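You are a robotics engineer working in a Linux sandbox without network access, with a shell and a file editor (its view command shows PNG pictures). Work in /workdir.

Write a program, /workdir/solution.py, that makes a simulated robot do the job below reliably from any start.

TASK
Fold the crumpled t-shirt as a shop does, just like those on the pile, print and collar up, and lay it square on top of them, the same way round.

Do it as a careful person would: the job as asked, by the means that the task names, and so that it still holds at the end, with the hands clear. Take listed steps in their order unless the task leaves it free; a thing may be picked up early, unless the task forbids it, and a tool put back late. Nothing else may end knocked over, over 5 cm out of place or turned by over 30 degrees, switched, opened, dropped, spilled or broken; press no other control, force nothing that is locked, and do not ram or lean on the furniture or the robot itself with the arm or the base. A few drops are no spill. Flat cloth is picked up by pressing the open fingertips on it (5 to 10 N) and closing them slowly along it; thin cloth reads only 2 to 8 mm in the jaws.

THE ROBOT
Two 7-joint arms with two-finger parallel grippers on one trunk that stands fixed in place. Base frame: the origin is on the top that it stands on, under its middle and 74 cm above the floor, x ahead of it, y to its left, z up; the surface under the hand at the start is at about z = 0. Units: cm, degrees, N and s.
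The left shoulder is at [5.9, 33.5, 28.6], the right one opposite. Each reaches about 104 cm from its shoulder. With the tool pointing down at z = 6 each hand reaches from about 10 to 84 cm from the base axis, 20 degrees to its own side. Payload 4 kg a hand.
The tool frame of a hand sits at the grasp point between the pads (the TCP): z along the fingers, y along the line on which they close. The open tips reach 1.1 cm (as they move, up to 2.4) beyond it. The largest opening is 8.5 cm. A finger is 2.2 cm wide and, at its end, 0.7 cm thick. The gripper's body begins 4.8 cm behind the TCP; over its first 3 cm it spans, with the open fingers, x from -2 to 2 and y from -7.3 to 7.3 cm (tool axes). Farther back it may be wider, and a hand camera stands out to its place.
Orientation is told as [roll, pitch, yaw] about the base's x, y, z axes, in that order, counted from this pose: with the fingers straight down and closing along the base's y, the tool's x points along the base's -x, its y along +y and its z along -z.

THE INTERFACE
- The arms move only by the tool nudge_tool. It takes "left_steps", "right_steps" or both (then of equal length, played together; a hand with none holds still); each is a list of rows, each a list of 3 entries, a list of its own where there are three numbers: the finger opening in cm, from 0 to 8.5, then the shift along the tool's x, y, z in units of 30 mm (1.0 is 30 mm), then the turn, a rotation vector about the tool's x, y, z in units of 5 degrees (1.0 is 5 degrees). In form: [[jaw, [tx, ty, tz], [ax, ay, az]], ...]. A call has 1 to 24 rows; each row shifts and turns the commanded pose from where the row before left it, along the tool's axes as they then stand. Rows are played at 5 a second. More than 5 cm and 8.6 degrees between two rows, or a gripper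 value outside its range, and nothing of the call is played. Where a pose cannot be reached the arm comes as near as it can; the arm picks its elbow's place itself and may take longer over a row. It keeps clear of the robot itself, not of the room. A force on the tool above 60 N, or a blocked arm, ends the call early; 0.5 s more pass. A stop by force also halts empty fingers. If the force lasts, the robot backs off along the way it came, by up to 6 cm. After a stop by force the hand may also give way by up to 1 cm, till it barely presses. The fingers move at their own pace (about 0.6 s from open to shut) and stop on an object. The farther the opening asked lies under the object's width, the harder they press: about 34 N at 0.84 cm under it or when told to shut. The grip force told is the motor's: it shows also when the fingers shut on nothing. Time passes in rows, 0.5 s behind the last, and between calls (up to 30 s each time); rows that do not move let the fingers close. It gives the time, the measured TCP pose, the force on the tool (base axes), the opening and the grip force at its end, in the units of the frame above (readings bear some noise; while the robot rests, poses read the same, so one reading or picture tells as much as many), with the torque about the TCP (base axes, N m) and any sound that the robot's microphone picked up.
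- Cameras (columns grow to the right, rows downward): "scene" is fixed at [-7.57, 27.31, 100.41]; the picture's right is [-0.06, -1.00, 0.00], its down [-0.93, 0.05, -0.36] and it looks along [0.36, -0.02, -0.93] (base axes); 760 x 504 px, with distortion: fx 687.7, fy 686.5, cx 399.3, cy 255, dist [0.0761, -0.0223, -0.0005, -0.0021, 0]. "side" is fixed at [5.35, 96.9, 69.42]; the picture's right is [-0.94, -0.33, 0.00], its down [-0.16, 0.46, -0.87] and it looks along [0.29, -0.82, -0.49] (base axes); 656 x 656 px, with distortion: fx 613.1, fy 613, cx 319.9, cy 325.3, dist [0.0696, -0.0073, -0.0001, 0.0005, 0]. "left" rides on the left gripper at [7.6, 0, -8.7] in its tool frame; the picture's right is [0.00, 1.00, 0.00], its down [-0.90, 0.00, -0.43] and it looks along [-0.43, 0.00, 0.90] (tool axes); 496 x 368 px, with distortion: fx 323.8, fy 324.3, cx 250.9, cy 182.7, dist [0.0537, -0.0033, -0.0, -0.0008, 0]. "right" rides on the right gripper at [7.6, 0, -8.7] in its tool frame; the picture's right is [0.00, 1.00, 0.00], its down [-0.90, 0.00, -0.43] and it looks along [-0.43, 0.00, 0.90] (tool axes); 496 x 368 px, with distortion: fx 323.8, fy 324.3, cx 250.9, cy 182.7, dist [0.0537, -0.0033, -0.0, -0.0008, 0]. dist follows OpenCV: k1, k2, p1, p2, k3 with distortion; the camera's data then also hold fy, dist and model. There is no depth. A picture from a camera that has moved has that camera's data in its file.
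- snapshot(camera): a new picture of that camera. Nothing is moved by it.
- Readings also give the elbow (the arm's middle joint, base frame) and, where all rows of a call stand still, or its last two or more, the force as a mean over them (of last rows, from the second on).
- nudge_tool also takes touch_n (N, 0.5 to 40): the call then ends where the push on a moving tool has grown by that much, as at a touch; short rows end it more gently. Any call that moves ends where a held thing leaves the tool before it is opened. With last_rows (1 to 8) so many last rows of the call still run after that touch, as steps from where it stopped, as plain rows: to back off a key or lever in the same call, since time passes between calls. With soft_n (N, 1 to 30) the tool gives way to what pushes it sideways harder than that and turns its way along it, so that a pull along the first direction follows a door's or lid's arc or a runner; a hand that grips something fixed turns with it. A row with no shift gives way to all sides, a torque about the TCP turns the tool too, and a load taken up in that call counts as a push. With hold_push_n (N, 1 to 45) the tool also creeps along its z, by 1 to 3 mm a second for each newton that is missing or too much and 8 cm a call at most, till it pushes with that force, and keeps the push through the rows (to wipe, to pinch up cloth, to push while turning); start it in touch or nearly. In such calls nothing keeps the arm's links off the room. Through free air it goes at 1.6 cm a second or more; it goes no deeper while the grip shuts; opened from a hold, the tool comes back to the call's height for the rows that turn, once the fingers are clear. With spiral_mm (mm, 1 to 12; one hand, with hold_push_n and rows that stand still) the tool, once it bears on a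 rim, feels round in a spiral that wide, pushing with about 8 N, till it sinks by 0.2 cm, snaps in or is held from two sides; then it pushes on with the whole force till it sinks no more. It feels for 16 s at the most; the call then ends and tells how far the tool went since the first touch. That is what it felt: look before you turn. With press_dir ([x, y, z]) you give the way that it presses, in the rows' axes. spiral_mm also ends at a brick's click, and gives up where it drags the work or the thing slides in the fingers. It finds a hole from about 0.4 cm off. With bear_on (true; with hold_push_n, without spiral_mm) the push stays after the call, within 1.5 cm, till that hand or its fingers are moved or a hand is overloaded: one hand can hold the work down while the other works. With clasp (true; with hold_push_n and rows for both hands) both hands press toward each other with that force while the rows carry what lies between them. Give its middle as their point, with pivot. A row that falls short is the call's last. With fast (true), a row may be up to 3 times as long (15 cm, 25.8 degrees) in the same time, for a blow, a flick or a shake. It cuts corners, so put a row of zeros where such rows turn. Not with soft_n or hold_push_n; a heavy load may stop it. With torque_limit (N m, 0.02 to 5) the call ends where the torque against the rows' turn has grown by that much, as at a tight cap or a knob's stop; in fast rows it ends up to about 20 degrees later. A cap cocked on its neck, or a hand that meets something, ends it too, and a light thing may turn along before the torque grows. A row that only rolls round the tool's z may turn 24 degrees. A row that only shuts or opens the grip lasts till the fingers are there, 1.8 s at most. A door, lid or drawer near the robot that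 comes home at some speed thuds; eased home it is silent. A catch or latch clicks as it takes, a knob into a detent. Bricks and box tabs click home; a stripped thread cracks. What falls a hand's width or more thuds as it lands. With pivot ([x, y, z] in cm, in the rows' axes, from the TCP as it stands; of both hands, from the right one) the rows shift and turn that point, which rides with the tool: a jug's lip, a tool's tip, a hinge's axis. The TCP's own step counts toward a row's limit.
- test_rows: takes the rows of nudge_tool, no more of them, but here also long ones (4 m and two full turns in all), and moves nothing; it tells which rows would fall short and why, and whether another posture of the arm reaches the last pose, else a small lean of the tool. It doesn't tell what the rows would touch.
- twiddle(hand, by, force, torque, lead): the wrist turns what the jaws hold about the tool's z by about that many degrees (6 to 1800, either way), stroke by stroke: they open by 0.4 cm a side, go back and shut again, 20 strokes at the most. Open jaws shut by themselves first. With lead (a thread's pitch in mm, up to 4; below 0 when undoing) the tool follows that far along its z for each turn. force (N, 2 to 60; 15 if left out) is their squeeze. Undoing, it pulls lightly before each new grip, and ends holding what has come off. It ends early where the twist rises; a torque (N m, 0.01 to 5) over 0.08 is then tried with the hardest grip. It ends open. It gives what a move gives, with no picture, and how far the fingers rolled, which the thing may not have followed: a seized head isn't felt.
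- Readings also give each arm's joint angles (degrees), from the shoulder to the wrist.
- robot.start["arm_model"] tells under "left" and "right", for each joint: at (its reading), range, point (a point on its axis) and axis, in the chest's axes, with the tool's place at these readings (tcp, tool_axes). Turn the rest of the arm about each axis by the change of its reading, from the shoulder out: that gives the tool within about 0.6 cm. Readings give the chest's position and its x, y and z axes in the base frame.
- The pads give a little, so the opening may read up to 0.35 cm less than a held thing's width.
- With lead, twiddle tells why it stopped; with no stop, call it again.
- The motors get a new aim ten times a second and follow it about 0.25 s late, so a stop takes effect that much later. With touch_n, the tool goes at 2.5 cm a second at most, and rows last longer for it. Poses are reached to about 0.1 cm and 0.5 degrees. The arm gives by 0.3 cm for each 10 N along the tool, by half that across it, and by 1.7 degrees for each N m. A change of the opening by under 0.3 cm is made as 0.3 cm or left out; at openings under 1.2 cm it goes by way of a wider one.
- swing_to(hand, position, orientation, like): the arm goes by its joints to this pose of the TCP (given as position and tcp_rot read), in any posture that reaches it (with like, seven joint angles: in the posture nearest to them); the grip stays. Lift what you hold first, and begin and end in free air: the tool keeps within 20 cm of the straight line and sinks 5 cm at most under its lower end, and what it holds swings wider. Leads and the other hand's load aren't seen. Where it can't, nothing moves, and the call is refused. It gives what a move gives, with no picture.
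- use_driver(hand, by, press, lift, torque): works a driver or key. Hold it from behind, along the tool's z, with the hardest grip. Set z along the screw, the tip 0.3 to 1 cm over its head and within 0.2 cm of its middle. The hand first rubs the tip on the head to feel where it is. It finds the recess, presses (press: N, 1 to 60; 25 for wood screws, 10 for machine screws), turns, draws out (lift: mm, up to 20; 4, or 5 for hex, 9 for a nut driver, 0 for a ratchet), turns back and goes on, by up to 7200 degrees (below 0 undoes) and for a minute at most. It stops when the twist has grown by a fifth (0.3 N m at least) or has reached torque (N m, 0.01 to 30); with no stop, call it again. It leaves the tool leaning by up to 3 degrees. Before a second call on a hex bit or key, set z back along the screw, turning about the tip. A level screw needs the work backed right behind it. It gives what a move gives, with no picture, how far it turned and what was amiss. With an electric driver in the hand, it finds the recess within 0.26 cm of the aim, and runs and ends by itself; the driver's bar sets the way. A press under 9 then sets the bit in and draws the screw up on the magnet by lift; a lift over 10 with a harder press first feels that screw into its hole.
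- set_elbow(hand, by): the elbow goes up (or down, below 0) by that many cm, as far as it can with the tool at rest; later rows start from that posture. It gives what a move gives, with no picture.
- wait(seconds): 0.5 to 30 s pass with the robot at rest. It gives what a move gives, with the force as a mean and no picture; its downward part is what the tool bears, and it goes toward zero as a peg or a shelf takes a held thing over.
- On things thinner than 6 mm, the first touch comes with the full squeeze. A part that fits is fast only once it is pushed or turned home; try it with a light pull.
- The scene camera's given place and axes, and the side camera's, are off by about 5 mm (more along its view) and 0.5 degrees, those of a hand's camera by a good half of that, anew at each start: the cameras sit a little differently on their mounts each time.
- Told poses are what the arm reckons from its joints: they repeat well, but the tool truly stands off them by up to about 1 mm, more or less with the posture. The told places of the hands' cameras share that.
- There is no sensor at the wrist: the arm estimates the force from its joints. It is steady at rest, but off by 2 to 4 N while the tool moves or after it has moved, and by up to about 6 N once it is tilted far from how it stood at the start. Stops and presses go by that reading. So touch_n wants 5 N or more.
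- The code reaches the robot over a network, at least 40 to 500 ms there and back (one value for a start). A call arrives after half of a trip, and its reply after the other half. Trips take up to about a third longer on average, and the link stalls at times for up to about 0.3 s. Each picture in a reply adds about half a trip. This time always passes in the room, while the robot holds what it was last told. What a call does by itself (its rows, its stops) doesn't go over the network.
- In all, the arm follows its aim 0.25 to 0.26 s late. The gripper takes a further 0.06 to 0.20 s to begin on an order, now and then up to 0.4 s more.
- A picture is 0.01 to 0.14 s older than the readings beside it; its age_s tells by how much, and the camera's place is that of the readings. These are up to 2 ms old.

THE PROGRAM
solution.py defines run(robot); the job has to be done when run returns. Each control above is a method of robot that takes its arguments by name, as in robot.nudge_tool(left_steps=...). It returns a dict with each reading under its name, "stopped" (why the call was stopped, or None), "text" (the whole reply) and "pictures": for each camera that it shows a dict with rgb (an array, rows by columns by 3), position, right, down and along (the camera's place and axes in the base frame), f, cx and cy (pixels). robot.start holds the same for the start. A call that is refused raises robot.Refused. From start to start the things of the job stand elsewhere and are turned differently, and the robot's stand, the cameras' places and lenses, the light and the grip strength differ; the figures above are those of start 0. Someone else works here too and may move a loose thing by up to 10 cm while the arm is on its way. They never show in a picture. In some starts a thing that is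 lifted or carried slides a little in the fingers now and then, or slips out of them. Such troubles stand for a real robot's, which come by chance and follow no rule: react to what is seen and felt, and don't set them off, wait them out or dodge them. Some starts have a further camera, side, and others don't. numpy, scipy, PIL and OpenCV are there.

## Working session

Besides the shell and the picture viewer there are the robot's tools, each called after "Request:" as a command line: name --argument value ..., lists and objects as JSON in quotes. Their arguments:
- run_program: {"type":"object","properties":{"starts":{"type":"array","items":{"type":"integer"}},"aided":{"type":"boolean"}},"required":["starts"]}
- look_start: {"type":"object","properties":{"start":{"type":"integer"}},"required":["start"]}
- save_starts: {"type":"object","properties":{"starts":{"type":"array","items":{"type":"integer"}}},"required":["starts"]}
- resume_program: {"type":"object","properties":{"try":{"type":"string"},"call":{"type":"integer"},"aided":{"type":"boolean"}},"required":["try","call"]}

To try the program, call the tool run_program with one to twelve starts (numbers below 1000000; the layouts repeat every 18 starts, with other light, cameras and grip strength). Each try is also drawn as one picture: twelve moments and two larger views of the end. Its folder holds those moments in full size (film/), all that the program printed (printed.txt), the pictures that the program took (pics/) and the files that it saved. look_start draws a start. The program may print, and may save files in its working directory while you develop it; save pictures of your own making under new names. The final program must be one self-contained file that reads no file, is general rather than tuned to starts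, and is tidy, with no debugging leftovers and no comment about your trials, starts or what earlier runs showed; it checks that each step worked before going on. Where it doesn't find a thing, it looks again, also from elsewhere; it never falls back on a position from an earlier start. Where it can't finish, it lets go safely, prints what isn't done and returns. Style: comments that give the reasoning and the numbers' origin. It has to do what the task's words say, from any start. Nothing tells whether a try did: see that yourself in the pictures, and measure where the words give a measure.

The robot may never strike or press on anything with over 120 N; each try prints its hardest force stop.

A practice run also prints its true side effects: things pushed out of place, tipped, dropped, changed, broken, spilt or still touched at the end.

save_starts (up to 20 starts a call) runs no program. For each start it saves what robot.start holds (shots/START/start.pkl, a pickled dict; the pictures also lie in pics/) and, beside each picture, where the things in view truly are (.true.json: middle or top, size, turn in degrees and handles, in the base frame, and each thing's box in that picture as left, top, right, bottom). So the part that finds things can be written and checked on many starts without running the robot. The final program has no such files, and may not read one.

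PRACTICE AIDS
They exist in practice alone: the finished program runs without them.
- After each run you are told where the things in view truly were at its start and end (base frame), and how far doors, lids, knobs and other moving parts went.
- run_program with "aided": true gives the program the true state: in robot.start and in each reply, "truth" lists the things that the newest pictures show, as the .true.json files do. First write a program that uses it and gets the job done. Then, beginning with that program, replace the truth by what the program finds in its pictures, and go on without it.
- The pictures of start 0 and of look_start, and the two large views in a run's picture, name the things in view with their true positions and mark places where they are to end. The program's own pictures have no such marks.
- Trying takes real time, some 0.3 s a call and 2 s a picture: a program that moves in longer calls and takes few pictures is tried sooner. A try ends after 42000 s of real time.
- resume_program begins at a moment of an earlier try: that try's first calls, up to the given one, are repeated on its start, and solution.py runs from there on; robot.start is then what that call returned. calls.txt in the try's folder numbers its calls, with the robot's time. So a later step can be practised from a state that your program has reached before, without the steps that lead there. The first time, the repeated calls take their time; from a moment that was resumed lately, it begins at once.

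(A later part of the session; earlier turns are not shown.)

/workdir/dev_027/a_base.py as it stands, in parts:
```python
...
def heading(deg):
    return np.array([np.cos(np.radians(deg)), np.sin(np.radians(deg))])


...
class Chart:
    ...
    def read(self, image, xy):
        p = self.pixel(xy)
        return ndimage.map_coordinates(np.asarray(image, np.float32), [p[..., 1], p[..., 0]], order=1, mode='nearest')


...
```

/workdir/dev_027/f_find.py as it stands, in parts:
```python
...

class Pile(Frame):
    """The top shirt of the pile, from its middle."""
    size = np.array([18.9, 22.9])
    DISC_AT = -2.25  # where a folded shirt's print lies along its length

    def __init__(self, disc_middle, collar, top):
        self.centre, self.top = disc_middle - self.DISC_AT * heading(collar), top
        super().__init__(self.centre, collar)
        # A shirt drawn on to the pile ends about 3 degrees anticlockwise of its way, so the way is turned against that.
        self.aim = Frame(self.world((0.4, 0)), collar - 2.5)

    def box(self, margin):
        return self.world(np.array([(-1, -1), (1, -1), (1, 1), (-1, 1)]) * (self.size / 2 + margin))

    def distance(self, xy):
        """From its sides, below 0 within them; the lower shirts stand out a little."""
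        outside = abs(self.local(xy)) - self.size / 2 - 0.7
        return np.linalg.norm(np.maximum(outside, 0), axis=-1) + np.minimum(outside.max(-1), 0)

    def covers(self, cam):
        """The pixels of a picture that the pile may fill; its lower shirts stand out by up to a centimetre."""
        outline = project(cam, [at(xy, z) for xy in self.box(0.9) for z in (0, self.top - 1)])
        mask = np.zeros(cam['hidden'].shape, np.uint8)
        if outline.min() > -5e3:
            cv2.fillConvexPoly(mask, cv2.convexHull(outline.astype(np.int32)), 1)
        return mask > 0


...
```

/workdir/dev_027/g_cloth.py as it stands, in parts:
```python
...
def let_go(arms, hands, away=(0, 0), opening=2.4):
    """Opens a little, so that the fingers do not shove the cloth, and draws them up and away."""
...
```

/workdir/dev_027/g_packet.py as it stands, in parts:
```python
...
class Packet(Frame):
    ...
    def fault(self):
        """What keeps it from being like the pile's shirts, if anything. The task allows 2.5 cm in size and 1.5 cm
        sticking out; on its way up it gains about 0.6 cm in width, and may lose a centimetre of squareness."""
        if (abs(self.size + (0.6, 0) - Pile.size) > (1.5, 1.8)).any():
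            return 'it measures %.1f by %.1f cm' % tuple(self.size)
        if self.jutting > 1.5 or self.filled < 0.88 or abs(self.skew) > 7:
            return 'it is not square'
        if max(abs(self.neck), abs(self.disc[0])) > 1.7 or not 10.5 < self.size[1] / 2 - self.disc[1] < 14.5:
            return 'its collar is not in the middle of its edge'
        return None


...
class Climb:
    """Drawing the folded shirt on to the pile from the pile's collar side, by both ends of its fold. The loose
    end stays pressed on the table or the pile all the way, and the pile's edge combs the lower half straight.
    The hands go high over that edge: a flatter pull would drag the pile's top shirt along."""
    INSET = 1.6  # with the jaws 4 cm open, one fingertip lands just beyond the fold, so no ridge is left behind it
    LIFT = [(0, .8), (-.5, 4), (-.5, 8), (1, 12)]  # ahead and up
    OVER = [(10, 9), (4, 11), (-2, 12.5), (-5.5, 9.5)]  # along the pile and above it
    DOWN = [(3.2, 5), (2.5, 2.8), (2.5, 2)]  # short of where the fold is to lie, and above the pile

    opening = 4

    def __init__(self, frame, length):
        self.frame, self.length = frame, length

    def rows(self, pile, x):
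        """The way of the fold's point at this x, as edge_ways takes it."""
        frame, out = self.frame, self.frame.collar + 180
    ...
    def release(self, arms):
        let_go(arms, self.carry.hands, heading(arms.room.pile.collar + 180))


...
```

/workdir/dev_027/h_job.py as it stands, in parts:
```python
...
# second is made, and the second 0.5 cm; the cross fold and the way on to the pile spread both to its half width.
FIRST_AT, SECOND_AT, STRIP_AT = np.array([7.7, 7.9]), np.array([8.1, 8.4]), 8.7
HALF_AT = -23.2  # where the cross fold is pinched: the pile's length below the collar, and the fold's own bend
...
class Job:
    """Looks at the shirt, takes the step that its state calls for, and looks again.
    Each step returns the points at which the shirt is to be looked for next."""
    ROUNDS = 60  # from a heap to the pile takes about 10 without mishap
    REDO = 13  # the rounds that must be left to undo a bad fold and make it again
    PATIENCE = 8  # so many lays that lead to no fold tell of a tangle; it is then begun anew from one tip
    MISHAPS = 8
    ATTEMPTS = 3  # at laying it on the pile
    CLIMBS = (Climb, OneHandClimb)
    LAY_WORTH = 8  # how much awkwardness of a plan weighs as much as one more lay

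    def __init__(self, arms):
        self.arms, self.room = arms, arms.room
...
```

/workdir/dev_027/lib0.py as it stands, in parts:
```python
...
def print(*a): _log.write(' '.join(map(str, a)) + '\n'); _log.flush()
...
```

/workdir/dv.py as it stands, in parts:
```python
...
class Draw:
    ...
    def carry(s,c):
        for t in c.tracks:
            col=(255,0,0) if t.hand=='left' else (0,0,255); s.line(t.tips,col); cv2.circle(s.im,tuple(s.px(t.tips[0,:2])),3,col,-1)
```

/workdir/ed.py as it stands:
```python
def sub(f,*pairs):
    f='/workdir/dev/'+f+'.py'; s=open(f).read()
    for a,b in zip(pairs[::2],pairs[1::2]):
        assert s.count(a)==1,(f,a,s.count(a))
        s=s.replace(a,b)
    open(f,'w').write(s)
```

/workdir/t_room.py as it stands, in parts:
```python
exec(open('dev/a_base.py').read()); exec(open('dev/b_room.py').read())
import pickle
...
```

View /workdir/view/a.png

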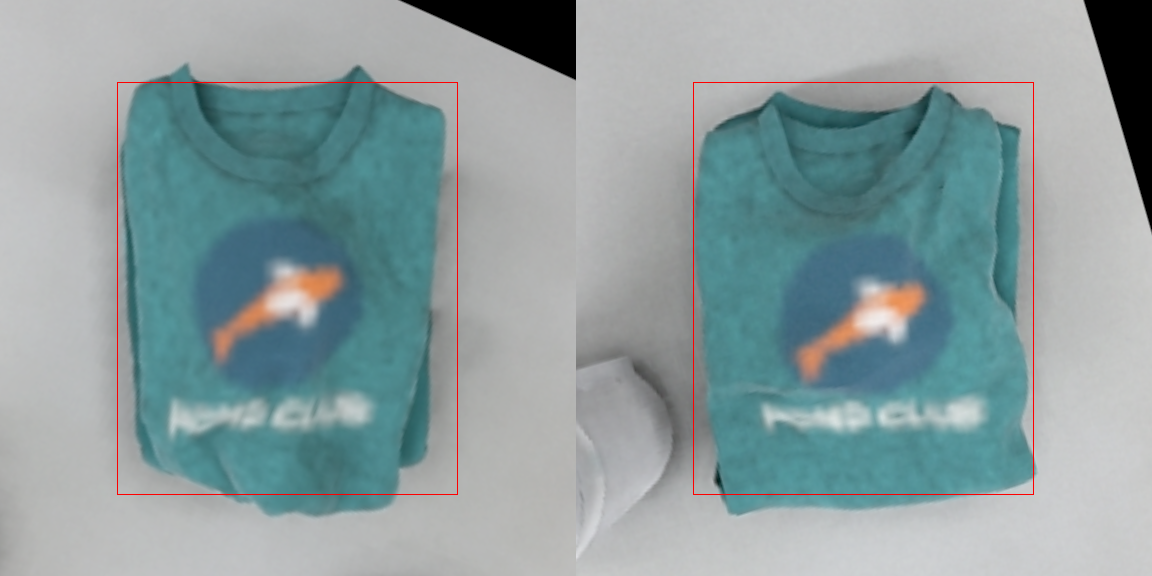

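```bash
cd /workdir && sed -n '/^class Fit/,/^def /p' dev/f_find.py dev/g_cloth.py dev/e_eyes.py | head -110; python3 - <<'E'
import glob,re,ast,numpy as np
for f in sorted(glob.glob('runs/027_start*/log.txt')):
    L=[l for l in open(f).read().splitlines() if l.startswith(('FOLD?','PACKET','TUCK','LAY'))]
    for i,l in enumerate(L):
        if not l.startswith('FOLD?'): continue
        e=np.array(ast.literal_eval(l[l.index('[['):l.index(']]')+2]))
        if e[:,:10].max()<12.3 and e.min()>4:
            nx=L[i+2] if i+2<len(L) and L[i+2].startswith('PACKET') else L[i+1] if i+1<len(L) else ''
            print(f[9:16],l[6:l.index('[[')],'w %.1f'%e.sum(0).mean(),e.sum(0)[[0,1,6,10,11]].round(1),'off %.1f'%((e[1]-e[0]).mean()/2),'->',nx[:72])
E
```

```text
class Fit(Frame):
    """The pattern laid over a sighting so that as much of their outlines agree as can. Folds only take cloth
    away from the pattern, so outline that falls inside it costs nothing and outline outside it does."""
    STATIONS = np.arange(-6, -37, -3.)
    sheet = Chart((0, -20), 60, 4)
    inside = sheet.fill(PATTERN)
    distance = (ndimage.distance_transform_edt(~inside) - ndimage.distance_transform_edt(inside)) / sheet.scale

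    def __init__(self, shirt):
        """A print that shows whole holds the pattern, to within about 1 cm and 5 degrees."""
        self.shirt, edge = shirt, shirt.outline[::3]

        def agreement(pose):
            return self.merit(self.sheet.read(self.distance, (edge - pose[:2]) @ turn2(pose[2])), 0.9).mean()

        def loss(pose):
            if not shirt.print:
                return -agreement(pose)
            off = pose[:2] + turn2(pose[2]) @ DISC - shirt.print[0]
            return -agreement(pose) + 0.1 * (off @ off + (wrap(pose[2] + 90 - shirt.print[1]) / 8) ** 2)

        starts = self.guesses(edge) if not shirt.print else \
            [np.r_[shirt.print[0] - DISC[1] * heading(shirt.print[1]), shirt.print[1] - 90 + a] for a in (-5, 0, 5)]
        best = min((minimize(loss, p, method='Nelder-Mead',
                             options=dict(initial_simplex=p + np.eye(4, 3) * (1, 1, 3), xatol=.05, fatol=2e-4))
                    for p in starts), key=lambda r: r.fun)
        self.agreement = agreement(best.x)
        self.place(best.x[:2], best.x[2] + 90)

    def place(self, neck, collar):
        super().__init__(neck, collar)
        self.outline = self.local(self.shirt.outline)

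    def edge(self, side):
        """How far out the cloth reaches on this side, from the shoulder to the hem."""
        return np.array([self.side_at(side, y) for y in self.STATIONS])

    def square_up(self, sides):
        """Turns the frame till the folds on these sides run along it, midway between the print and the neck."""
        for _ in range(3):
            collar = self.collar - np.degrees(np.mean([np.polyfit(self.STATIONS, s * self.edge(s), 1)[0] for s in sides]))
            self.place(self.shirt.print[0] - DISC[1] * heading(collar), collar)
        self.place(self.world((self.neck_at(0) / 2, 0)), self.collar)

    def guesses(self, edge):
        grid, trials = Chart(self.shirt.centre, 50, 1), []
        drawn = np.zeros((grid.n, grid.n), np.float32)
        np.add.at(drawn, tuple(np.clip(np.round(grid.pixel(edge)), 0, grid.n - 1).astype(int).T[::-1]), 1)
        wide, offsets = self.merit(self.distance, 1.4), Chart((0, 0), 68, 1).cells()
        for angle in range(0, 360, 6):
            scores = cv2.matchTemplate(self.sheet.read(wide, offsets @ turn2(angle) + (0, -20)), drawn, cv2.TM_CCORR)
            row, column = np.unravel_index(scores.argmax(), scores.shape)
            middle = self.shirt.centre - (np.array([column, row]) - (len(scores) - 1) / 2)
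            trials.append((scores.max(), *(middle + 20 * heading(angle + 90)), angle))
        return [np.array(t[1:]) for t in sorted(trials, reverse=True)[:5]]

    @staticmethod
    def merit(distance, width):
        return np.exp(-(distance / width) ** 2 / 2) - 0.35 * np.clip(distance - 1, 0, 5)

    def shown(self, *corners, within=1.5):
        """The part of this run of the pattern's outline that the sighting's outline follows."""
        points = self.world(np.vstack([np.linspace(a, b, 2 + int(np.linalg.norm(np.subtract(a, b)))) for a, b in zip(corners, corners[1:])]))
        return (np.linalg.norm(points[:, None] - self.shirt.outline, axis=-1).min(1) < within).mean()

    def face_up(self):
        """Whether the body lies print up. Blue at the very outline, with no text to go with it, is on a flap."""
        shirt = self.shirt
        if shirt.print:
            return True
        cell, red = shirt.chart.scale ** -2, shirt.rgb[..., 0] / np.maximum(shirt.rgb[..., 1], 1)
        text = (red > np.median(red[shirt.mask]) + 0.2) & (red < 1.1) & shrink(shirt.mask, 6) & ~grow(shirt.blue, 5)
        on_flap = (shirt.blue & ~shrink(shirt.mask, 6)).sum() * cell > 1.5
        note('text %.1f blue %.1f' % (text.sum() * cell, shirt.blue.sum() * cell), 'on flap', on_flap)  #DBG
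        return text.sum() * cell > 2 or (shirt.blue.sum() * cell > 4 and not on_flap)


# ---------------------------------------------------------------- handling cloth

CLOSE_ROWS = [1, 1, 1, .75, .5, .25, 0]  # three rows for the press to build up, then the slow closing


def pinch(arms, carry, opening):
start54 folded [-1, 1] flat [] skew 4.8 neck -0.1  w 17.3 [16.1 16.2 17.2 18.4 18.6] off -0.2 -> PACKET [18.1 22.7] jut 1.3 fill 0.93 [ 0.8 -1.1] neck 0.3 skew -1.3 None
start56 folded [-1, 1] flat [] skew 0.9 neck 0.2  w 16.8 [15.9 16.1 17.4 17.1 16.8] off 0.2 -> PACKET [18.2 24. ] jut 1.0 fill 0.95 [-1.2 -0.8] neck 0.1 skew 2.2 None 
start56 folded [-1, 1] flat [] skew 0.1 neck -0.1  w 17.6 [17.3 17.7 17.6 17.4 17.2] off -0.4 -> PACKET [19.  23.5] jut 0.3 fill 0.95 [ 0.9 -1.1] neck 0.9 skew -0.2 None
start57 folded [-1, 1] flat [] skew 5.2 neck 0.1  w 17.2 [17.  17.1 17.1 17.4 17.2] off 0.4 -> PACKET [18.5 22.9] jut 0.2 fill 0.95 [-1.  -1.1] neck -0.9 skew 0.6 None
start57 folded [-1, 1] flat [] skew 3.2 neck -0.1  w 18.3 [17.6 18.1 18.4 18.6 18.2] off -0.1 -> PACKET [19.8 23.7] jut 0.4 fill 0.94 [-0.2 -1. ] neck -0.3 skew 1.7 it m
start58 folded [-1, 1] flat [] skew 5.7 neck -0.6  w 17.7 [17.4 17.5 17.9 18.1 17.8] off -0.5 -> PACKET [18.5 22. ] jut 0.5 fill 0.96 [ 1.2 -1.4] neck 0.6 skew 1.6 None 
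start60 folded [-1, 1] flat [] skew 0.8 neck 0.1  w 17.0 [17.  17.3 17.  16.7 17.2] off -0.1 -> PACKET [18.1 23.3] jut 0.3 fill 0.95 [-0.5 -1.1] neck 0.1 skew 2.7 None 
start62 folded [-1, 1] flat [] skew 0.3 neck -0.3  w 17.9 [18.  17.7 18.  18.1 18.2] off -0.7 -> PACKET [18.7 23.9] jut 0.4 fill 0.95 [ 0.6 -0.9] neck 0.8 skew -1.6 None
start63 folded [-1, 1] flat [] skew 5.0 neck 0.3  w 16.6 [16.  16.3 16.7 16.9 16.5] off 0.1 -> PACKET [18.4 23.5] jut 1.3 fill 0.93 [ 0. -1.] neck -0.1 skew 2.8 None [
start64 folded [-1, 1] flat [] skew 1.0 neck 9.0  w 16.1 [16.1 16.4 16.  16.  16.1] off 0.0 -> PACKET [18.1 22.5] jut 0.3 fill 0.94 [-0.  -1.2] neck -0.7 skew 0.2 None
start65 folded [-1, 1] flat [] skew 0.5 neck -0.1  w 17.1 [16.6 17.  17.2 17.5 17.5] off 0.7 -> PACKET [17.7 23.6] jut 0.8 fill 0.94 [-0.6 -1.1] neck -0.7 skew 0.1 None
start66 folded [-1, 1] flat [] skew 0.0 neck -0.4  w 17.3 [16.1 16.5 17.5 18.2 18. ] off -0.2 -> PACKET [18.  22.6] jut 0.3 fill 0.96 [ 1.1 -1.3] neck 0.7 skew 0.0 None 
start68 folded [1] flat [] skew 0.7 neck -0.3  w 18.8 [18.6 18.9 19.3 18.6 18.3] off -1.1 -> LAY fold cost 88.4 [21. -6.] 120 flip False ['left', 'right'] strain 5.4
start68 folded [-1, 1] flat [] skew 1.9 neck 0.1  w 17.6 [18.  18.  17.3 17.5 18.1] off 0.1 -> TUCK ['left', 'right'] strain 5.3 slack 0.2
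start69 folded [-1, 1] flat [] skew 1.3 neck -0.3  w 17.5 [16.6 16.9 17.8 17.7 17.3] off -0.5 -> PACKET [18.5 22.5] jut 0.3 fill 0.95 [ 1.1 -1.1] neck 0.1 skew 0.7 None 
```

```bash
cd /workdir && python3 - <<'E'
from ed import sub
sub('h_job', "np.array([7.7, 7.9]), np.array([8.1, 8.4]), 8.7", "np.array([7.45, 7.95]), np.array([7.85, 8.45]), 8.6")
sub('h_job', "REDO = 13 ", "REDO = 18 ")
sub('g_packet', "(abs(self.size + (0.6, 0) - Pile.size) > (1.5, 1.8)).any()", "(abs(self.size + (0.8, 0) - Pile.size) > (1.3, 1.8)).any()")
sub('g_packet', "it gains about 0.6 cm in width", "it gains about 0.8 cm in width")
sub('g_packet', """    DOWN = [(3.2, 5), (2.5, 2.8), (2.5, 2)]  # short of where the fold is to lie, and above the pile
""", """    # Short of where the fold is to lie, and above the pile. Let go in the air, the pinched pleat falls open;
    # pressed on the pile, it stays as a ridge.
    DOWN = [(3.5, 5.8), (2.7, 3.8), (2.4, 3.1)]
""")
sub('g_packet', "let_go(arms, self.carry.hands, heading(arms.room.pile.collar + 180))", "let_go(arms, self.carry.hands, -1.8 * heading(arms.room.pile.collar), opening=3)")
sub('b_room' if 'class Pile' in open('dev/b_room.py').read() else 'f_find' if 'class Pile' in open('dev/f_find.py').read() else 'e_eyes', "ends about 3 degrees anticlockwise", "ends about 2 degrees anticlockwise", "collar - 2.5)", "collar - 2)")
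E
cat dev/a_base.py dev/b_room.py dev/e_eyes.py
```

```text
import collections
import itertools
import re

import cv2
import numpy as np
from scipy import ndimage
from scipy.optimize import minimize
from scipy.sparse.csgraph import dijkstra
from scipy.spatial import cKDTree
from scipy.spatial.transform import Rotation

HANDS = ('left', 'right')
OTHER = {'left': 'right', 'right': 'left'}
SIDES = (-1, 1)
UP = np.array([0., 0., 1.])


class Trouble(Exception):
    """A step could not be planned, or did not go as planned."""


# ---------------------------------------------------------------- geometry

def unit(v):
    v = np.asarray(v, float)
    return v / np.maximum(np.linalg.norm(v, axis=-1, keepdims=True), 1e-9)


def heading(deg):
    return np.array([np.cos(np.radians(deg)), np.sin(np.radians(deg))])


def bearing(v):
    return np.degrees(np.arctan2(v[1], v[0]))


def wrap(deg):
    return (deg + 180) % 360 - 180


def turn2(deg):
    c, s = heading(deg)
    return np.array([[c, -s], [s, c]])


def at(xy, z):
    return np.array([xy[0], xy[1], z], float)


def facing(pair, inside):
    """The bearing that the edge through two points faces, away from the point `inside`."""
    out = bearing(pair[1] - pair[0]) + 90
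    return out + 180 * ((inside - np.mean(pair, 0)) @ heading(out) > 0)


class Frame:
    """Axes on the table whose y points to a shirt's collar; `outline` is the shirt's, in these axes."""
    COLLAR = np.array([(0, 0), (2.5, 0), (4, .45), (5.2, 1.4), (7, .1)])  # half of its outline, seen from above
    outline = None

    def __init__(self, origin, collar):
        self.origin, self.collar, self.axes = origin, collar, turn2(collar - 90)

    def world(self, xy):
        return self.origin + np.asarray(xy, float) @ self.axes.T

    def local(self, xy):
        return (xy - self.origin) @ self.axes

    def side_at(self, side, y):
        """How far out the cloth reaches on this side (1 or -1) at this y."""
        near = self.outline[abs(self.outline[:, 1] - y) < 1]
        return (side * near[:, 0]).max() if len(near) else 0.

    def end_at(self, end, x):
        """The y that the cloth reaches at this x, toward the collar (1) or the hem (-1)."""
        near = self.outline[abs(self.outline[:, 0] - x) < 1]
        return end * (end * near[:, 1]).max() if len(near) else -20.

    def neck_at(self, otherwise):
        """The x of the neck's middle, to about 0.4 cm, if the collar's two peaks show in the outline."""
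        xs, across = np.arange(-10, 10.1, 0.25), np.arange(-6.5, 6.6, 0.25)
        top = [self.outline[abs(self.outline[:, 0] - x) < 0.2, 1].max(initial=-20) for x in xs]
        form = np.interp(abs(across), *self.COLLAR.T)
        misfit, x = min((np.polyfit(across, np.interp(x + across, xs, top) - form, 1, full=True)[1][0], x)
                        for x in np.arange(-3, 3.1, 0.1))
        return x if misfit / len(across) < 0.38 ** 2 else otherwise


def about(axis, deg):
    """Rotation matrices about base axis 0, 1 or 2; deg may be an array."""
    a = np.radians(np.asarray(deg, float))
    i, j = (axis + 1) % 3, (axis + 2) % 3
    R = np.zeros(a.shape + (3, 3))
    R[..., axis, axis] = 1
    R[..., i, i] = R[..., j, j] = np.cos(a)
    R[..., j, i] = np.sin(a)
    R[..., i, j] = -np.sin(a)
    return R


TOOL_DOWN = np.diag([-1., 1., -1.])


def tool(yaw, pitch=0., roll=0.):
    """Tool axes for told angles. At pitch 0 the hand's camera looks toward the yaw;
    a positive pitch tips the fingers toward the camera's side."""
    return about(2, yaw) @ about(1, pitch) @ about(0, roll) @ TOOL_DOWN


def told_angles(R):
    return Rotation.from_matrix(R @ TOOL_DOWN).as_euler('xyz', degrees=True)


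def turn_between(A, B):
    return Rotation.from_matrix(A.T @ B).as_rotvec(degrees=True)


# ---------------------------------------------------------------- cameras

def project(cam, points):
    """Pixels of base-frame points; far outside the picture for what the lens cannot see."""
    d = np.asarray(points, float) - cam['position']
    depth = d @ cam['along']
    x, y = (d @ cam[k] / np.maximum(depth, 1e-3) for k in ('right', 'down'))
    k1, k2, p1, p2, k3 = cam.get('dist', np.zeros(5))
    r2 = np.minimum(x * x + y * y, 2.0)
    gain = 1 + r2 * (k1 + r2 * (k2 + r2 * k3))
    u = x * gain + 2 * p1 * x * y + p2 * (r2 + 2 * x * x)
    v = y * gain + 2 * p2 * x * y + p1 * (r2 + 2 * y * y)
    pixel = np.stack([cam['cx'] + cam['f'] * u, cam['cy'] + cam.get('fy', cam['f']) * v], -1)
    return np.where(((depth < 1) | (r2 >= 2.0))[..., None], -1e4, pixel)


def on_plane(cam, pixels, z):
    """Where the rays through these pixels meet the level z."""
    K = np.array([[cam['f'], 0, cam['cx']], [0, cam.get('fy', cam['f']), cam['cy']], [0, 0, 1]])
    xy = cv2.undistortPoints(np.asarray(pixels, float).reshape(-1, 1, 2), K,
                             np.asarray(cam.get('dist', np.zeros(5)), float)).reshape(-1, 2)
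    ray = xy[:, :1] * cam['right'] + xy[:, 1:] * cam['down'] + cam['along']
    reach = (z - cam['position'][2]) / np.minimum(ray[:, 2], -0.05)
    return (cam['position'] + ray * reach[:, None])[:, :2]


class Chart:
    """A square map of a level plane; its columns run along `angle`, its rows 90 degrees on."""

    def __init__(self, centre, half, scale, angle=0.):
        self.centre, self.scale, self.axes = np.asarray(centre, float), scale, turn2(angle)
        self.n = int(2 * half * scale)

    def world(self, pixels):
        return self.centre + (np.asarray(pixels) - (self.n - 1) / 2) / self.scale @ self.axes.T

    def pixel(self, xy):
        return (np.asarray(xy) - self.centre) @ self.axes * self.scale + (self.n - 1) / 2

    def cells(self):
        return self.world(np.stack(np.meshgrid(np.arange(self.n), np.arange(self.n)), -1))

    def warp(self, cam, z, *images):
        xy = self.cells()
        uv = project(cam, np.dstack([xy, np.full(xy.shape[:2], z)])).astype(np.float32)
        return [cv2.remap(np.asarray(im, np.float32), uv[..., 0], uv[..., 1], cv2.INTER_LINEAR) for im in images]

    def fill(self, polygon):
        out = np.zeros((self.n, self.n), np.uint8)
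        cv2.fillPoly(out, [np.round(self.pixel(polygon) * 16).astype(np.int32)], 1, shift=4)
        return out > 0

    def read(self, image, xy):
        p = self.pixel(xy)
        return ndimage.map_coordinates(np.asarray(image, np.float32), [p[..., 1], p[..., 0]], order=1, mode='nearest')


def disc(radius):
    r = max(1, int(round(radius)))
    return cv2.getStructuringElement(cv2.MORPH_ELLIPSE, (2 * r + 1, 2 * r + 1))


def grow(mask, radius):
    return cv2.dilate(mask.astype(np.uint8), disc(radius)) > 0


def shrink(mask, radius):
    return cv2.erode(mask.astype(np.uint8), disc(radius)) > 0


# ---------------------------------------------------------------- the robot's body

# Link lengths as read off robot.start['arm_model']; its side offsets (under 1 cm) are left to the margins.
SHOULDER = {'left': np.array([6., 33., 28.6]), 'right': np.array([6., -33., 28.6])}
MIRROR = {'left': 1, 'right': -1}
UPPER_ARM, FOREARM, WRIST_TO_TCP = 42.1, 31.4, 31.0
JOINT_LIMIT = np.array([175, 126, 175, 145, 175, 117, 175])
LENS = np.array([7.6, 0., -8.7])
LENS_PITCH = 25.5  # the pitch at which a hand's camera looks straight down
# Balls (x, y, z, radius) that cover the hand, in tool axes: fingers, knuckles, body, camera, wrist module.
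HAND_BALLS = np.array([[0, 2, -1, 2.2], [0, -2, -1, 2.2], [0, 4, -6, 3.4], [0, -4, -6, 3.4], [0, 0, -11, 4.8],
                       [8, 0, -9.5, 2.8], [0, 0, -16, 4.6], [5.5, 2.5, -16, 3], [5.5, -2.5, -16, 3],
                       [0, 0, -21, 4.6], [0, 0, -26, 4.8], [0, 0, -31, 6]])
FEET = np.array([(6, 33, 5), (6, -33, 5), (0, 0, 5.5), (-6, 0, 4)])  # x, y and radius of what stands on the table
# Balls that cover the camera mast between the arms, as triangulated from the fixed cameras.
MAST = np.array([[1.5, 0, 5, 6], [-6, 0, 7, 6], [-12, 0, 78, 9]]
                + [[0.5 - 0.22 * z, 0, z, 3] for z in range(12, 76, 4)])


def forward(hand, q):
    """Elbow, wrist and tool axes for joint angles q[..., 7]."""
    q, s = np.asarray(q, float), MIRROR[hand]
    R = about(2, -s * q[..., 0]) @ about(1, q[..., 1])
    elbow = SHOULDER[hand] + UPPER_ARM * R[..., 2]
    R = R @ about(2, s * q[..., 2]) @ about(1, q[..., 3])
    wrist = elbow + FOREARM * R[..., 2]
    return elbow, wrist, R @ about(2, s * q[..., 4]) @ about(1, q[..., 5]) @ about(2, s * q[..., 6] + 180)


def inverse(hand, p, R):
    """Joint angles with the elbow up, the posture the arm itself keeps to; NaN out of reach."""
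    s = MIRROR[hand]
    w = p - WRIST_TO_TCP * R[..., 2] - SHOULDER[hand]
    azimuth = np.degrees(np.arctan2(w[..., 1], w[..., 0]))
    span = np.linalg.norm(w, axis=-1)
    with np.errstate(invalid='ignore'):
        bend = np.arccos((span ** 2 - UPPER_ARM ** 2 - FOREARM ** 2) / (2 * UPPER_ARM * FOREARM))
    lean = np.arccos(w[..., 2] / span) - np.arctan2(FOREARM * np.sin(bend), UPPER_ARM + FOREARM * np.cos(bend))
    W = np.swapaxes(about(2, azimuth) @ about(1, np.degrees(lean + bend)), -1, -2) @ R
    wrist = np.degrees([np.arctan2(W[..., 1, 2], W[..., 0, 2]), np.arccos(np.clip(W[..., 2, 2], -1, 1)),
                        np.arctan2(-W[..., 2, 1], W[..., 2, 0])])
    return np.stack([-s * azimuth, np.degrees(lean), 0 * span, np.degrees(bend),
                     s * wrist[0], wrist[1], s * wrist[2]], -1)


def drifted(hand, planned):
    """The postures in which the arm really goes through the poses of these: it changes its joints as little as
    it can, so the elbow lags behind the hand's swing by up to 25 cm."""
    q, taken = planned[0], [planned[0]]
    for a, b in zip(planned, planned[1:]):
        for goal in a + np.outer((0.33, 0.67, 1, 1), b - a):
            _, wrist, R = forward(hand, np.vstack([goal, q, q + 0.01 * np.eye(7)]))
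            place = np.c_[wrist, WRIST_TO_TCP * R.reshape(-1, 9)]
            q = q + np.linalg.lstsq((place[2:] - place[1]).T / 0.01, place[0] - place[1], rcond=0.01)[0]
        taken.append(q)
    return np.array(taken)


def arm_balls(hand, q):
    """Balls [..., n, 4] that cover the moving links; the hand's come last."""
    elbow, wrist, R = forward(hand, q)
    shoulder = np.broadcast_to(SHOULDER[hand], elbow.shape)
    links = [shoulder + t * (elbow - shoulder) for t in np.linspace(0.16, 1, 7)]
    links += [elbow + t * (wrist - elbow) for t in (0.2, 0.4, 0.6, 0.8)]
    tcp = wrist + WRIST_TO_TCP * R[..., 2]
    centres = np.concatenate([np.stack(links, -2), tcp[..., None, :] + HAND_BALLS[:, :3] @ np.swapaxes(R, -1, -2)], -2)
    radii = np.r_[6, 5.2, 5, 5, 5, 5.5, 7, 5.5, 5, 5, 5, HAND_BALLS[:, 3]]
    return np.concatenate([centres, np.broadcast_to(radii[:, None], centres.shape[:-1] + (1,))], -1)


def column_balls(hand):
    return np.array([[*SHOULDER[hand][:2], z, r] for z, r in ((3, 5), (9, 5), (15, 5), (21, 5.5), (28, 7))])


def gap_between(a, b):
    """The narrowest gap between two sets of balls."""
    d = np.linalg.norm(a[..., :, None, :3] - b[..., None, :, :3], axis=-1) - a[..., :, None, 3] - b[..., None, :, 3]
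    return d.min((-1, -2))


def hidden_by_robot(cam, name, joints):
    """The pixels of a picture that the robot covers."""
    h, w = cam['rgb'].shape[:2]
    mask = np.zeros((h, w), np.uint8)
    balls = [MAST] + [column_balls(k) for k in HANDS]
    for k in HANDS:
        arm = arm_balls(k, joints[k])
        balls.append(arm[:-len(HAND_BALLS)] if k == name else arm)
    balls = np.vstack(balls)
    shell = unit([d for d in itertools.product((-1, 0, 1), repeat=3) if any(d)])
    for outline in project(cam, balls[:, None, :3] + shell * (balls[:, None, 3:] + 1.5)):
        outline = outline[outline[:, 0] > -5e3]
        if len(outline) > 2:
            cv2.fillConvexPoly(mask, cv2.convexHull(outline.astype(np.int32)), 1)
    if name in HANDS:
        # The hand's own open fingers: blocks from 4 cm out, and from just beyond their tips back.
        for side in (-1, 1):
            block = np.array(list(itertools.product((-1.25, 1.3), (4.05 * side, 5.5 * side), (1.3, -4.5)))) - LENS
            view = dict(cam, position=np.zeros(3), right=np.array([0, 1., 0]),
                        down=np.array([-.902, 0, -.431]), along=np.array([-.431, 0, .902]))
            outline = np.vstack([project(view, block), [[w / 2 + side * w * 0.6, h * 0.9], [w / 2 + side * w * 0.6, h * 1.2]]])
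            cv2.fillConvexPoly(mask, cv2.convexHull(outline.astype(np.int32)), 1)
    return mask > 0


# ---------------------------------------------------------------- the room

def cloth_pixels(rgb):
    """Teal and the print's blue. The table is grey and the wall brown, so neither lacks this much red."""
    r, g, b = np.moveaxis(cv2.GaussianBlur(np.asarray(rgb, np.float32), (0, 0), 0.7), -1, 0)
    return ((g + b) / 2 - r > 0.24 * np.maximum(g, b) + 3) & (b > 0.75 * g)


class Room:
    """The table top as a rectangle, and which of its sides have a wall, voted from every picture so far."""

    def __init__(self):
        self.chart = Chart((10, 0), 130, 1.0)
        self.seen, self.alike, self.joined, self.wood = np.zeros((4, self.chart.n, self.chart.n))
        # The robot stands on the table, so the strip that joins its three feet is table.
        self.feet = np.array([[x + dx, y + dy] for x, y in ((6, 33), (6, -33), (0, 0))
                              for dx, dy in ((3, 0), (-3, 0), (0, 3), (0, -3))], float)
        self.top = self.chart.fill(cv2.convexHull(self.feet.astype(np.float32))[:, 0])
        self.pile, self.ease, self.waiting = None, None, {h: drawn_in(self, h) for h in HANDS}
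        self.shaded = np.linalg.norm(self.chart.cells()[:, :, None] - self.feet, axis=-1).min(-1) < 6

    def add(self, cam):
        """Vote for the cells that are smooth and of the table's colour, and against the others."""
        rgb = cv2.GaussianBlur(cam['rgb'].astype(np.float32), (0, 0), 1.5) + 2
        light = np.log(rgb.mean(-1))
        rough = np.hypot(cv2.Sobel(light, -1, 1, 0), cv2.Sobel(light, -1, 0, 1)) / 8
        cloth = cloth_pixels(cam['rgb'])
        rgb, rough, free, cloth = self.chart.warp(cam, 0, rgb, cv2.dilate(rough, disc(1)), ~cam['hidden'], cloth)
        free = (free > 0.99) & ~grow(cloth > 0.2, 4) & ~self.shaded
        sample = free & self.top
        if sample.sum() < 40:
            return
        tint = np.log(np.maximum(rgb, 1) / np.median(rgb[sample], 0))
        light, warmth = tint.mean(-1), tint[..., 0] - tint[..., 2]
        alike = (abs(warmth) < 0.055) & (light > -0.35) & (light < 0.3) & (rough < 0.012)
        # Grey flagstones have the table's colour, but an edge always parts them from it.
        parts = ndimage.label(alike & free)[0]
        self.joined += np.isin(parts, parts[sample & alike])
        self.alike += free & alike
        self.seen += free
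        self.wood += free * ((warmth > 0.13) & (light < -0.3))

    def fit(self):
        """The rectangle round the feet that gathers the most votes; unseen cells count slightly against."""
        score = np.select([self.seen == 0, 2 * self.alike < self.seen, self.joined > 0], [-0.05, -8, 1], 0.3)
        best = max(self._fit_at(score, a) for a in range(0, 90, 3))
        _, self.angle, lo, hi = max(self._fit_at(score, best[1] + a) for a in np.arange(-2, 2.1, 0.5))
        self.axes, self.lo, self.hi = turn2(self.angle), np.array(lo), np.array(hi)
        self.corners = np.array([lo, (hi[0], lo[1]), hi, (lo[0], hi[1])]) @ self.axes.T
        self.top |= shrink(self.chart.fill(self.corners), 3) & (score > 0)
        self.sides = [(s * self.axes[:, k], s * bound[k]) for k in (0, 1) for s, bound in ((-1, lo), (1, hi))]
        cells = self.chart.cells()
        wood = []
        for i, (normal, offset) in enumerate(self.sides):
            k = 1 - i // 2
            beyond, along = cells @ normal - offset, cells @ self.axes[:, k]
            strip = (beyond > 2) & (beyond < 14) & (along > lo[k]) & (along < hi[k])
            wood.append((self.wood[strip].sum() + 30) / (self.seen[strip].sum() + 50))
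        # The table is pushed up to the wall with its woodiest long side; a sign on that wall is flush with the
        # edge. Any other side that may have a wall beyond it gets 15 cm of air.
        k = int(np.argmin(self.hi - self.lo))
        self.back = 2 * k + int(wood[2 * k + 1] > wood[2 * k])
        self.walls = [(normal, offset + (1 if i == self.back else 15)) for i, (normal, offset) in enumerate(self.sides)
                      if i == self.back or (wood[i] > 0.45 and i // 2 != k)]

    def _fit_at(self, score, angle):
        turned = Chart((0, 0), 130, 1.0, angle)
        total = cv2.integral(self.chart.read(score, turned.cells()).astype(np.float64))
        feet = turned.pixel(self.feet).astype(int)
        (u0, v0), (u1, v1) = feet.min(0), feet.max(0)
        a, b, c, d = u0, u1, v0, v1
        for _ in range(5):
            run = total[d] - total[c]
            a, b = np.argmin(run[:u0 + 1]), u1 + np.argmax(run[u1:])
            run = total[:, b] - total[:, a]
            c, d = np.argmin(run[:v0 + 1]), v1 + np.argmax(run[v1:])
        half = turned.n / 2
        return run[d] - run[c], angle, (a - half, c - half), (b - half, d - half)

    def clearance(self, balls):
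        """How far balls [..., n, 4] keep from the walls, the table and the pile."""
        xy, z, r = balls[..., :2], balls[..., 2], balls[..., 3]
        gap = z - r + 1
        for normal, offset in self.walls:
            gap = np.minimum(gap, offset - xy @ normal - r)
        if self.pile:
            outside = np.maximum(abs(self.pile.local(xy)) - self.pile.size / 2, 0)
            gap = np.minimum(gap, np.sqrt((outside ** 2).sum(-1) + np.maximum(z - self.pile.top, 0) ** 2) - r + 1)
        return gap.min(-1)

    def elbow_room(self, xy):
        """How far points on the table lie from the robot's feet, the pile and the wall; and from the open edges."""
        blocked = self.sides[self.back][1] + 5 - xy @ self.sides[self.back][0]  # the wall itself stands about 5 cm off
        for x, y, r in FEET:
            blocked = np.minimum(blocked, np.linalg.norm(xy - (x, y), axis=-1) - r)
        if self.pile:
            blocked = np.minimum(blocked, self.pile.distance(xy))
        # The fitted rectangle is about 1 cm shy of each true edge, whose blur votes against it.
        return blocked, np.min([offset + 1 - xy @ normal for normal, offset in self.sides], 0)


# ---------------------------------------------------------------- looking

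def balanced(rgb):
    """The picture with the table, its largest bright and colourless part, made a neutral 180."""
    px = rgb[::4, ::4].reshape(-1, 3).astype(np.float32)
    plain = px[np.ptp(px, axis=1) < 0.27 * px.max(1)]
    if len(plain) < 300:
        return rgb.astype(np.float32)
    light = plain.sum(1)
    return rgb * (180 / np.maximum(np.median(plain[light >= np.median(light)], 0), 1)).astype(np.float32)


def in_view(lens, eye, R, points, balls):
    """Which points a hand's camera at `eye` would see past its open fingers and the robot's links."""
    h, w = lens['rgb'].shape[:2]
    u, v = project(dict(lens, position=eye, right=R[:, 1], down=R @ (-.902, 0, -.431), along=R @ (-.431, 0, .902)),
                   points).T
    framed = (u > 6) & (u < w - 6) & (v > 6) & (v < h - 6) & ((v < 0.6 * h) | (abs(u - w / 2) < 0.2 * w))
    rays, centres = points - eye, balls[:, :3] - eye
    t = np.clip(rays @ centres.T / (rays ** 2).sum(1)[:, None], 0, 1)
    return framed & (np.linalg.norm(t[..., None] * rays[:, None] - centres, axis=-1) > balls[:, 3] + 1).all(1)


def look_at(arms, points, heights=(50, 57, 64), avoid=()):
    """A hand's picture of these points from as nearly above as may be, and away from the places in `avoid`."""
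    room, centre = arms.room, (points.min(0) + points.max(0)) / 2
    eyes = np.array([centre + (x, y, z) for x in range(-24, 25, 8) for y in range(-24, 25, 8) for z in heights])
    eyes, yaws = np.repeat(eyes, 12, 0), np.tile(np.arange(0, 360, 30), len(eyes))
    off = eyes - centre
    slant = np.degrees(np.arctan2(np.hypot(*off[:, :2].T), off[:, 2]))
    # The points are put 8 degrees above the middle of the picture, whose lower corners the fingers cover.
    R = leaned(0, unit(off[:, :2]) * slant[:, None]) @ TOOL_DOWN @ tool(yaws, LENS_PITCH - 8)
    cost = (slant / 20) ** 2 + off[:, 2] / 40
    for place in avoid:
        cost += np.maximum(18 - np.linalg.norm((eyes - place)[:, :2], axis=1), 0)
    sight = np.array([[*(centre + (0, 0, z)), np.ptp(points[:, :2], axis=0).max() / 2.5] for z in (0, 25, 50)])
    options = []
    for hand in HANDS:
        other, lens = OTHER[hand], arms.robot.start['pictures'][hand]
        q = inverse(hand, eyes - R @ LENS, R)
        for rest, effort in ((arms.joints(other), 0), (parking(room, other, np.vstack([sight, column_balls(hand)])), .3)):
            beside = arm_balls(other, rest)
            able = np.flatnonzero(slack(room, hand, q, beside) > 1)
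            for i in able[np.argsort(cost[able])[:150]]:
                balls = np.vstack([beside, MAST, *map(column_balls, HANDS), arm_balls(hand, q[i])[:-len(HAND_BALLS)]])
                missed = 1 - in_view(lens, eyes[i], R[i], points, balls).mean()
                way = abs(q[i] - arms.joints(hand)).max() / 400
                options.append((20 * missed + cost[i] + effort + way, hand, {other: rest, hand: q[i]}))
    for _, hand, goals in sorted(options, key=lambda o: o[0])[:25]:
        if arms.find_ways(goals) is not None:
            arms.travel(goals)
            if arms.jaw[hand] < 8.5:
                arms.work_jaws({hand: [8.5]})
            cam = arms.picture(hand)
            room.add(cam)
            return cam
    raise Trouble('no place to look from')


def patch(centre, radius, z=0.):
    """Points that fill a level disc."""
    return np.array([at(centre + radius * r * heading(a), z) for r in (0.5, 1) for a in range(0, 360, 20)])
```

```bash
cd /workdir && sed -n '1,/^class Fit/p' dev/f_find.py
```

```text
# ---------------------------------------------------------------- finding the pile and the shirt

DISC_RADIUS = 4.68  # of the print's blue disc, measured on the pile's shirts
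RING = 3.5 * heading(np.arange(0, 360, 20)).T


def blue_pixels(rgb):
    r, g, b = np.moveaxis(cv2.GaussianBlur(np.asarray(rgb, np.float32), (0, 0), 1.0), -1, 0)
    return (b - g > 0.13 * b + 2) & (g - r > 0.2 * g) & (b > 45)


def read_prints(cam, centre, half, z):
    """Every whole print, taken to lie on the level z: (middle of its disc, bearing of the collar, radius)."""
    chart = Chart(centre, half, 5)
    rgb, free, blue, cloth = chart.warp(cam, z, cam['rgb'], ~cam['hidden'], blue_pixels(cam['rgb']), cloth_pixels(cam['rgb']))
    xy, found = chart.cells(), []
    blue = shrink(blue * free > 0.5, 1)
    blobs = ndimage.label(grow(blue, 2 * chart.scale))[0] * grow(blue, 1)  # the fish cuts the disc in two
    for i in 1 + np.flatnonzero(np.bincount(blobs.ravel())[1:] > 15 * chart.scale ** 2):
        hull = cv2.convexHull(xy[blobs == i].astype(np.float32))
        moments, reach = cv2.moments(hull), cv2.minEnclosingCircle(hull)[1]
        middle, radius = np.array([moments['m10'], moments['m01']]) / moments['m00'], np.sqrt(moments['m00'] / np.pi)
        if not (3.5 < reach < 6.2 and radius > 0.85 * reach):
            continue
        # The text is a bar paler than the cloth, just beyond the disc on the side away from the collar.
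        red = rgb[..., 0] / np.maximum(rgb[..., 1], 1)
        pale = np.clip((red - np.median(red[cloth > 0.5])) / 0.3, 0, 1) * (free > 0.5)
        bar = np.array([(x, y) for x in np.arange(-5, 5.1, 0.5) for y in (-0.4, 0, 0.4)])

        def contrast(a, d):
            rows = [chart.read(pale, middle + (bar - (0, d + e)) @ turn2(a - 90).T).mean() for e in (0, -1.3, 1.4)]
            return rows[0] - max(rows[1:]), a, d

        _, a, d = max(contrast(a, d) for a in range(0, 360, 5) for d in radius * np.arange(1.2, 1.6, 0.1))
        strength, a, d = max(contrast(a + b, d + e) for b in range(-6, 7) for e in (-0.3, 0, 0.3))
        if strength > 0.3:
            found.append((middle, a + 1, reach))  # the letters' weight slants the bar by a degree
    return found


class Pile(Frame):
    """The top shirt of the pile, from its middle."""
    size = np.array([18.9, 22.9])
    DISC_AT = -2.25  # where a folded shirt's print lies along its length

    def __init__(self, disc_middle, collar, top):
        self.centre, self.top = disc_middle - self.DISC_AT * heading(collar), top
        super().__init__(self.centre, collar)
        # A shirt drawn on to the pile ends about 2 degrees anticlockwise of its way, so the way is turned against that.
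        self.aim = Frame(self.world((0.4, 0)), collar - 2)

    def box(self, margin):
        return self.world(np.array([(-1, -1), (1, -1), (1, 1), (-1, 1)]) * (self.size / 2 + margin))

    def distance(self, xy):
        """From its sides, below 0 within them; the lower shirts stand out a little."""
        outside = abs(self.local(xy)) - self.size / 2 - 0.7
        return np.linalg.norm(np.maximum(outside, 0), axis=-1) + np.minimum(outside.max(-1), 0)

    def covers(self, cam):
        """The pixels of a picture that the pile may fill; its lower shirts stand out by up to a centimetre."""
        outline = project(cam, [at(xy, z) for xy in self.box(0.9) for z in (0, self.top - 1)])
        mask = np.zeros(cam['hidden'].shape, np.uint8)
        if outline.min() > -5e3:
            cv2.fillConvexPoly(mask, cv2.convexHull(outline.astype(np.int32)), 1)
        return mask > 0


def piles_in(cam, centre, half):
    """The prints that lie well above the table, in the middle of a cloth rectangle of a folded shirt's size."""
    found, cloth = [], ndimage.binary_fill_holes(cloth_pixels(cam['rgb']))
    for middle, collar, radius in read_prints(cam, centre, half, 6):
        # A print that looks larger than it is lies nearer to the camera.
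        eye, nearer = cam['position'], DISC_RADIUS / radius
        top = eye[2] - (eye[2] - 6) * nearer
        level = (top + 6) / 2 if eye[2] < 55 else 6
        pile = Pile(eye[:2] + (middle - eye[:2]) * (eye[2] - level) / (eye[2] - 6), collar, level)
        ring = np.vstack([np.linspace(a, b, 8) for a, b in zip(pile.box(-2.8), np.roll(pile.box(-2.8), 1, 0))])
        u, v = project(cam, np.c_[ring, np.full(len(ring), level)]).T
        seen = ndimage.map_coordinates((~cam['hidden']).astype(float), [v, u], order=0) > 0
        if seen.mean() > 0.6 and ndimage.map_coordinates(cloth.astype(float), [v, u], order=0)[seen].mean() > 0.7:
            found.append(pile)
    return found


class Sighting:
    """The shirt as seen from above, put together from one or more pictures."""

    def __init__(self, room, cams, near, z):
        self.chart = chart = Chart(near, 62, 4)
        self.known, cloth, self.blue = np.zeros((3, chart.n, chart.n), bool)
        self.rgb = np.zeros((chart.n, chart.n, 3), np.float32)
        on_table = grow(chart.fill(room.corners), 10 * chart.scale)
        for cam in cams:
            pile = room.pile.covers(cam)
            teal = cloth_pixels(cam['rgb']) & ~pile
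            free = ~cam['hidden'] | teal  # nothing on the robot is teal
            rgb, free, teal, blue = chart.warp(cam, z, cam['rgb'], free, teal, blue_pixels(cam['rgb']) & teal)
            new = (free > 0.99) & ~self.known
            self.rgb[new], cloth[new], self.blue[new] = rgb[new], teal[new] > 0.5, blue[new] > 0.5
            self.known |= new
        # White and orange of the print are holes in the teal; a gap in the cloth that shows the table is larger.
        parts, count = ndimage.label(grow(shrink(cloth & on_table, 2), 2))
        sizes = np.bincount(parts.ravel(), minlength=2)[1:] / chart.scale ** 2
        self.mask = ndimage.binary_fill_holes(grow(parts == 1 + sizes.argmax(), 2) & cloth) if sizes.max() > 100 else parts < 0
        self.blue &= shrink(self.mask, 2)
        self.area = self.mask.sum() / chart.scale ** 2
        self.points = chart.cells()[self.mask]
        self.cut_off = chart.cells()[grow(self.mask, 2) & ~self.known]
        if self.area:
            self.centre = self.points.mean(0)
            contours = cv2.findContours(self.mask.astype(np.uint8), cv2.RETR_EXTERNAL, cv2.CHAIN_APPROX_NONE)[0]
            self.outline = chart.world(max(contours, key=len)[:, 0])
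            prints = [p for cam in cams for p in read_prints(cam, self.centre, 30, z) if chart.read(self.blue, p[0][None] + RING).mean() > 0.5]
            self.print = prints[0] if prints else None

    def inside(self, xy, margin):
        """The nearest point that lies this far inside the outline."""
        core = self.chart.cells()[shrink(self.mask, margin * self.chart.scale)]
        return core[np.linalg.norm(core - xy, axis=1).argmin()]

    def tip_near(self, xy, radius=5.):
        """The outline's sharpest point within this radius, and the direction from it into the cloth."""
        apart = np.linalg.norm(self.outline - xy, axis=1)
        nearby = self.outline[apart <= max(radius, apart.min())]
        inside = np.linalg.norm(self.points[::3] - nearby[:, None], axis=-1) < 5
        best = inside.sum(1).argmin()
        return nearby[best], unit(self.points[::3][inside[best]].mean(0) - nearby[best])


def note_pile(room, cam):
    """Someone may have moved the pile: take it from any picture that shows it well."""
    found = [p for p in piles_in(cam, room.pile.centre, 26) if np.linalg.norm(p.centre - room.pile.centre) < 14]
    if found:
        room.pile = min(found, key=lambda p: np.linalg.norm(p.centre - room.pile.centre))
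    return bool(found)


def survey(arms, cams, pile=None):
    """Finds the table and, unless it is given, the pile; returns where the shirt is."""
    room = arms.room
    for cam in cams:
        room.add(cam)
        room.fit()
    chart, visited = room.chart, []
    cells = chart.cells()
    for _ in range(9):
        room.pile = pile or next((p for cam in cams[::-1] for p in piles_in(cam, room.corners.mean(0), 80)), None)
        on_table = grow(chart.fill(room.corners), 4)
        seen, cloth = np.zeros((2, chart.n, chart.n))
        for cam in cams:
            free = ~cam['hidden'] & ~(room.pile.covers(cam) if room.pile else False)
            free, teal = chart.warp(cam, 2, free, cloth_pixels(cam['rgb']) & free)
            seen, cloth = seen + free, cloth + teal
        parts, count = ndimage.label(shrink(on_table & (cloth > 0.5 * seen + 0.1), 1))
        blobs = sorted((cells[parts == i + 1] for i in range(count)), key=len, reverse=True)
        blobs = [b.mean(0) for b in blobs if len(b) > 25]
        if room.pile and blobs:
            return blobs[0]
        # Something is missing: look at any cloth not yet seen from above, then at the largest unseen part of the table.
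        unseen = ndimage.uniform_filter((grow(on_table, 8) & (seen < 0.5)) + 0.01 * on_table, 31) * shrink(on_table, 10)
        for place in visited:
            unseen[np.linalg.norm(cells - place, axis=-1) < 18] = 0
        places = [b for b in blobs if all(np.linalg.norm(b - v) > 12 for v in visited)]
        visited.append(places[0] if places else cells.reshape(-1, 2)[unseen.argmax()])
        cams.append(look_at(arms, patch(visited[-1], 24)))
        room.fit()
    raise Trouble('the %s was not found' % ('shirt' if room.pile else 'pile'))


def see_shirt(arms, points):
    """Looks at the shirt from above, again and from elsewhere till all of it has been seen.
    Points above the table tell of a folded shirt, which is seen from nearer."""
    room, cams, near = arms.room, [], points.mean(0)[:2]
    z, heights = (2, (40, 46)) if points[0, 2] else (0.8, (52, 60, 68))
    for attempt in range(4):
        cams.append(look_at(arms, points, heights, avoid=[c['position'] for c in cams]))
        room.fit()
        note_pile(room, cams[-1])
        shirt = Sighting(room, cams, near, z)
        if shirt.area and len(shirt.cut_off) < 24:
            return shirt
        if shirt.area:
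            points = np.vstack([patch(xy, 7) for xy in shirt.cut_off[::1 + len(shirt.cut_off) // 5]] + [patch(shirt.centre, 8)])
        else:
            points = patch(near + 18 * heading(120 * attempt), 25)
    if shirt.area:
        return shirt
    raise Trouble('the shirt was not found')


# The right half of the flat shirt, measured from above: x across, y toward the collar, 0 at the neck's middle.
HALF = np.array([(0, 0), (3.5, 0.2), (5.2, 1.0), (13.5, -2.8), (24.2, -10), (19, -18), (15.8, -16.6), (15.8, -41.2)])
PATTERN = np.vstack([HALF, HALF[:0:-1] * (-1, 1)])
HALF_WIDTH, LENGTH, DISC, MIDDLE = 15.8, 41.2, np.array([0, -12.2]), np.array([0, -20])


class Fit(Frame):
```

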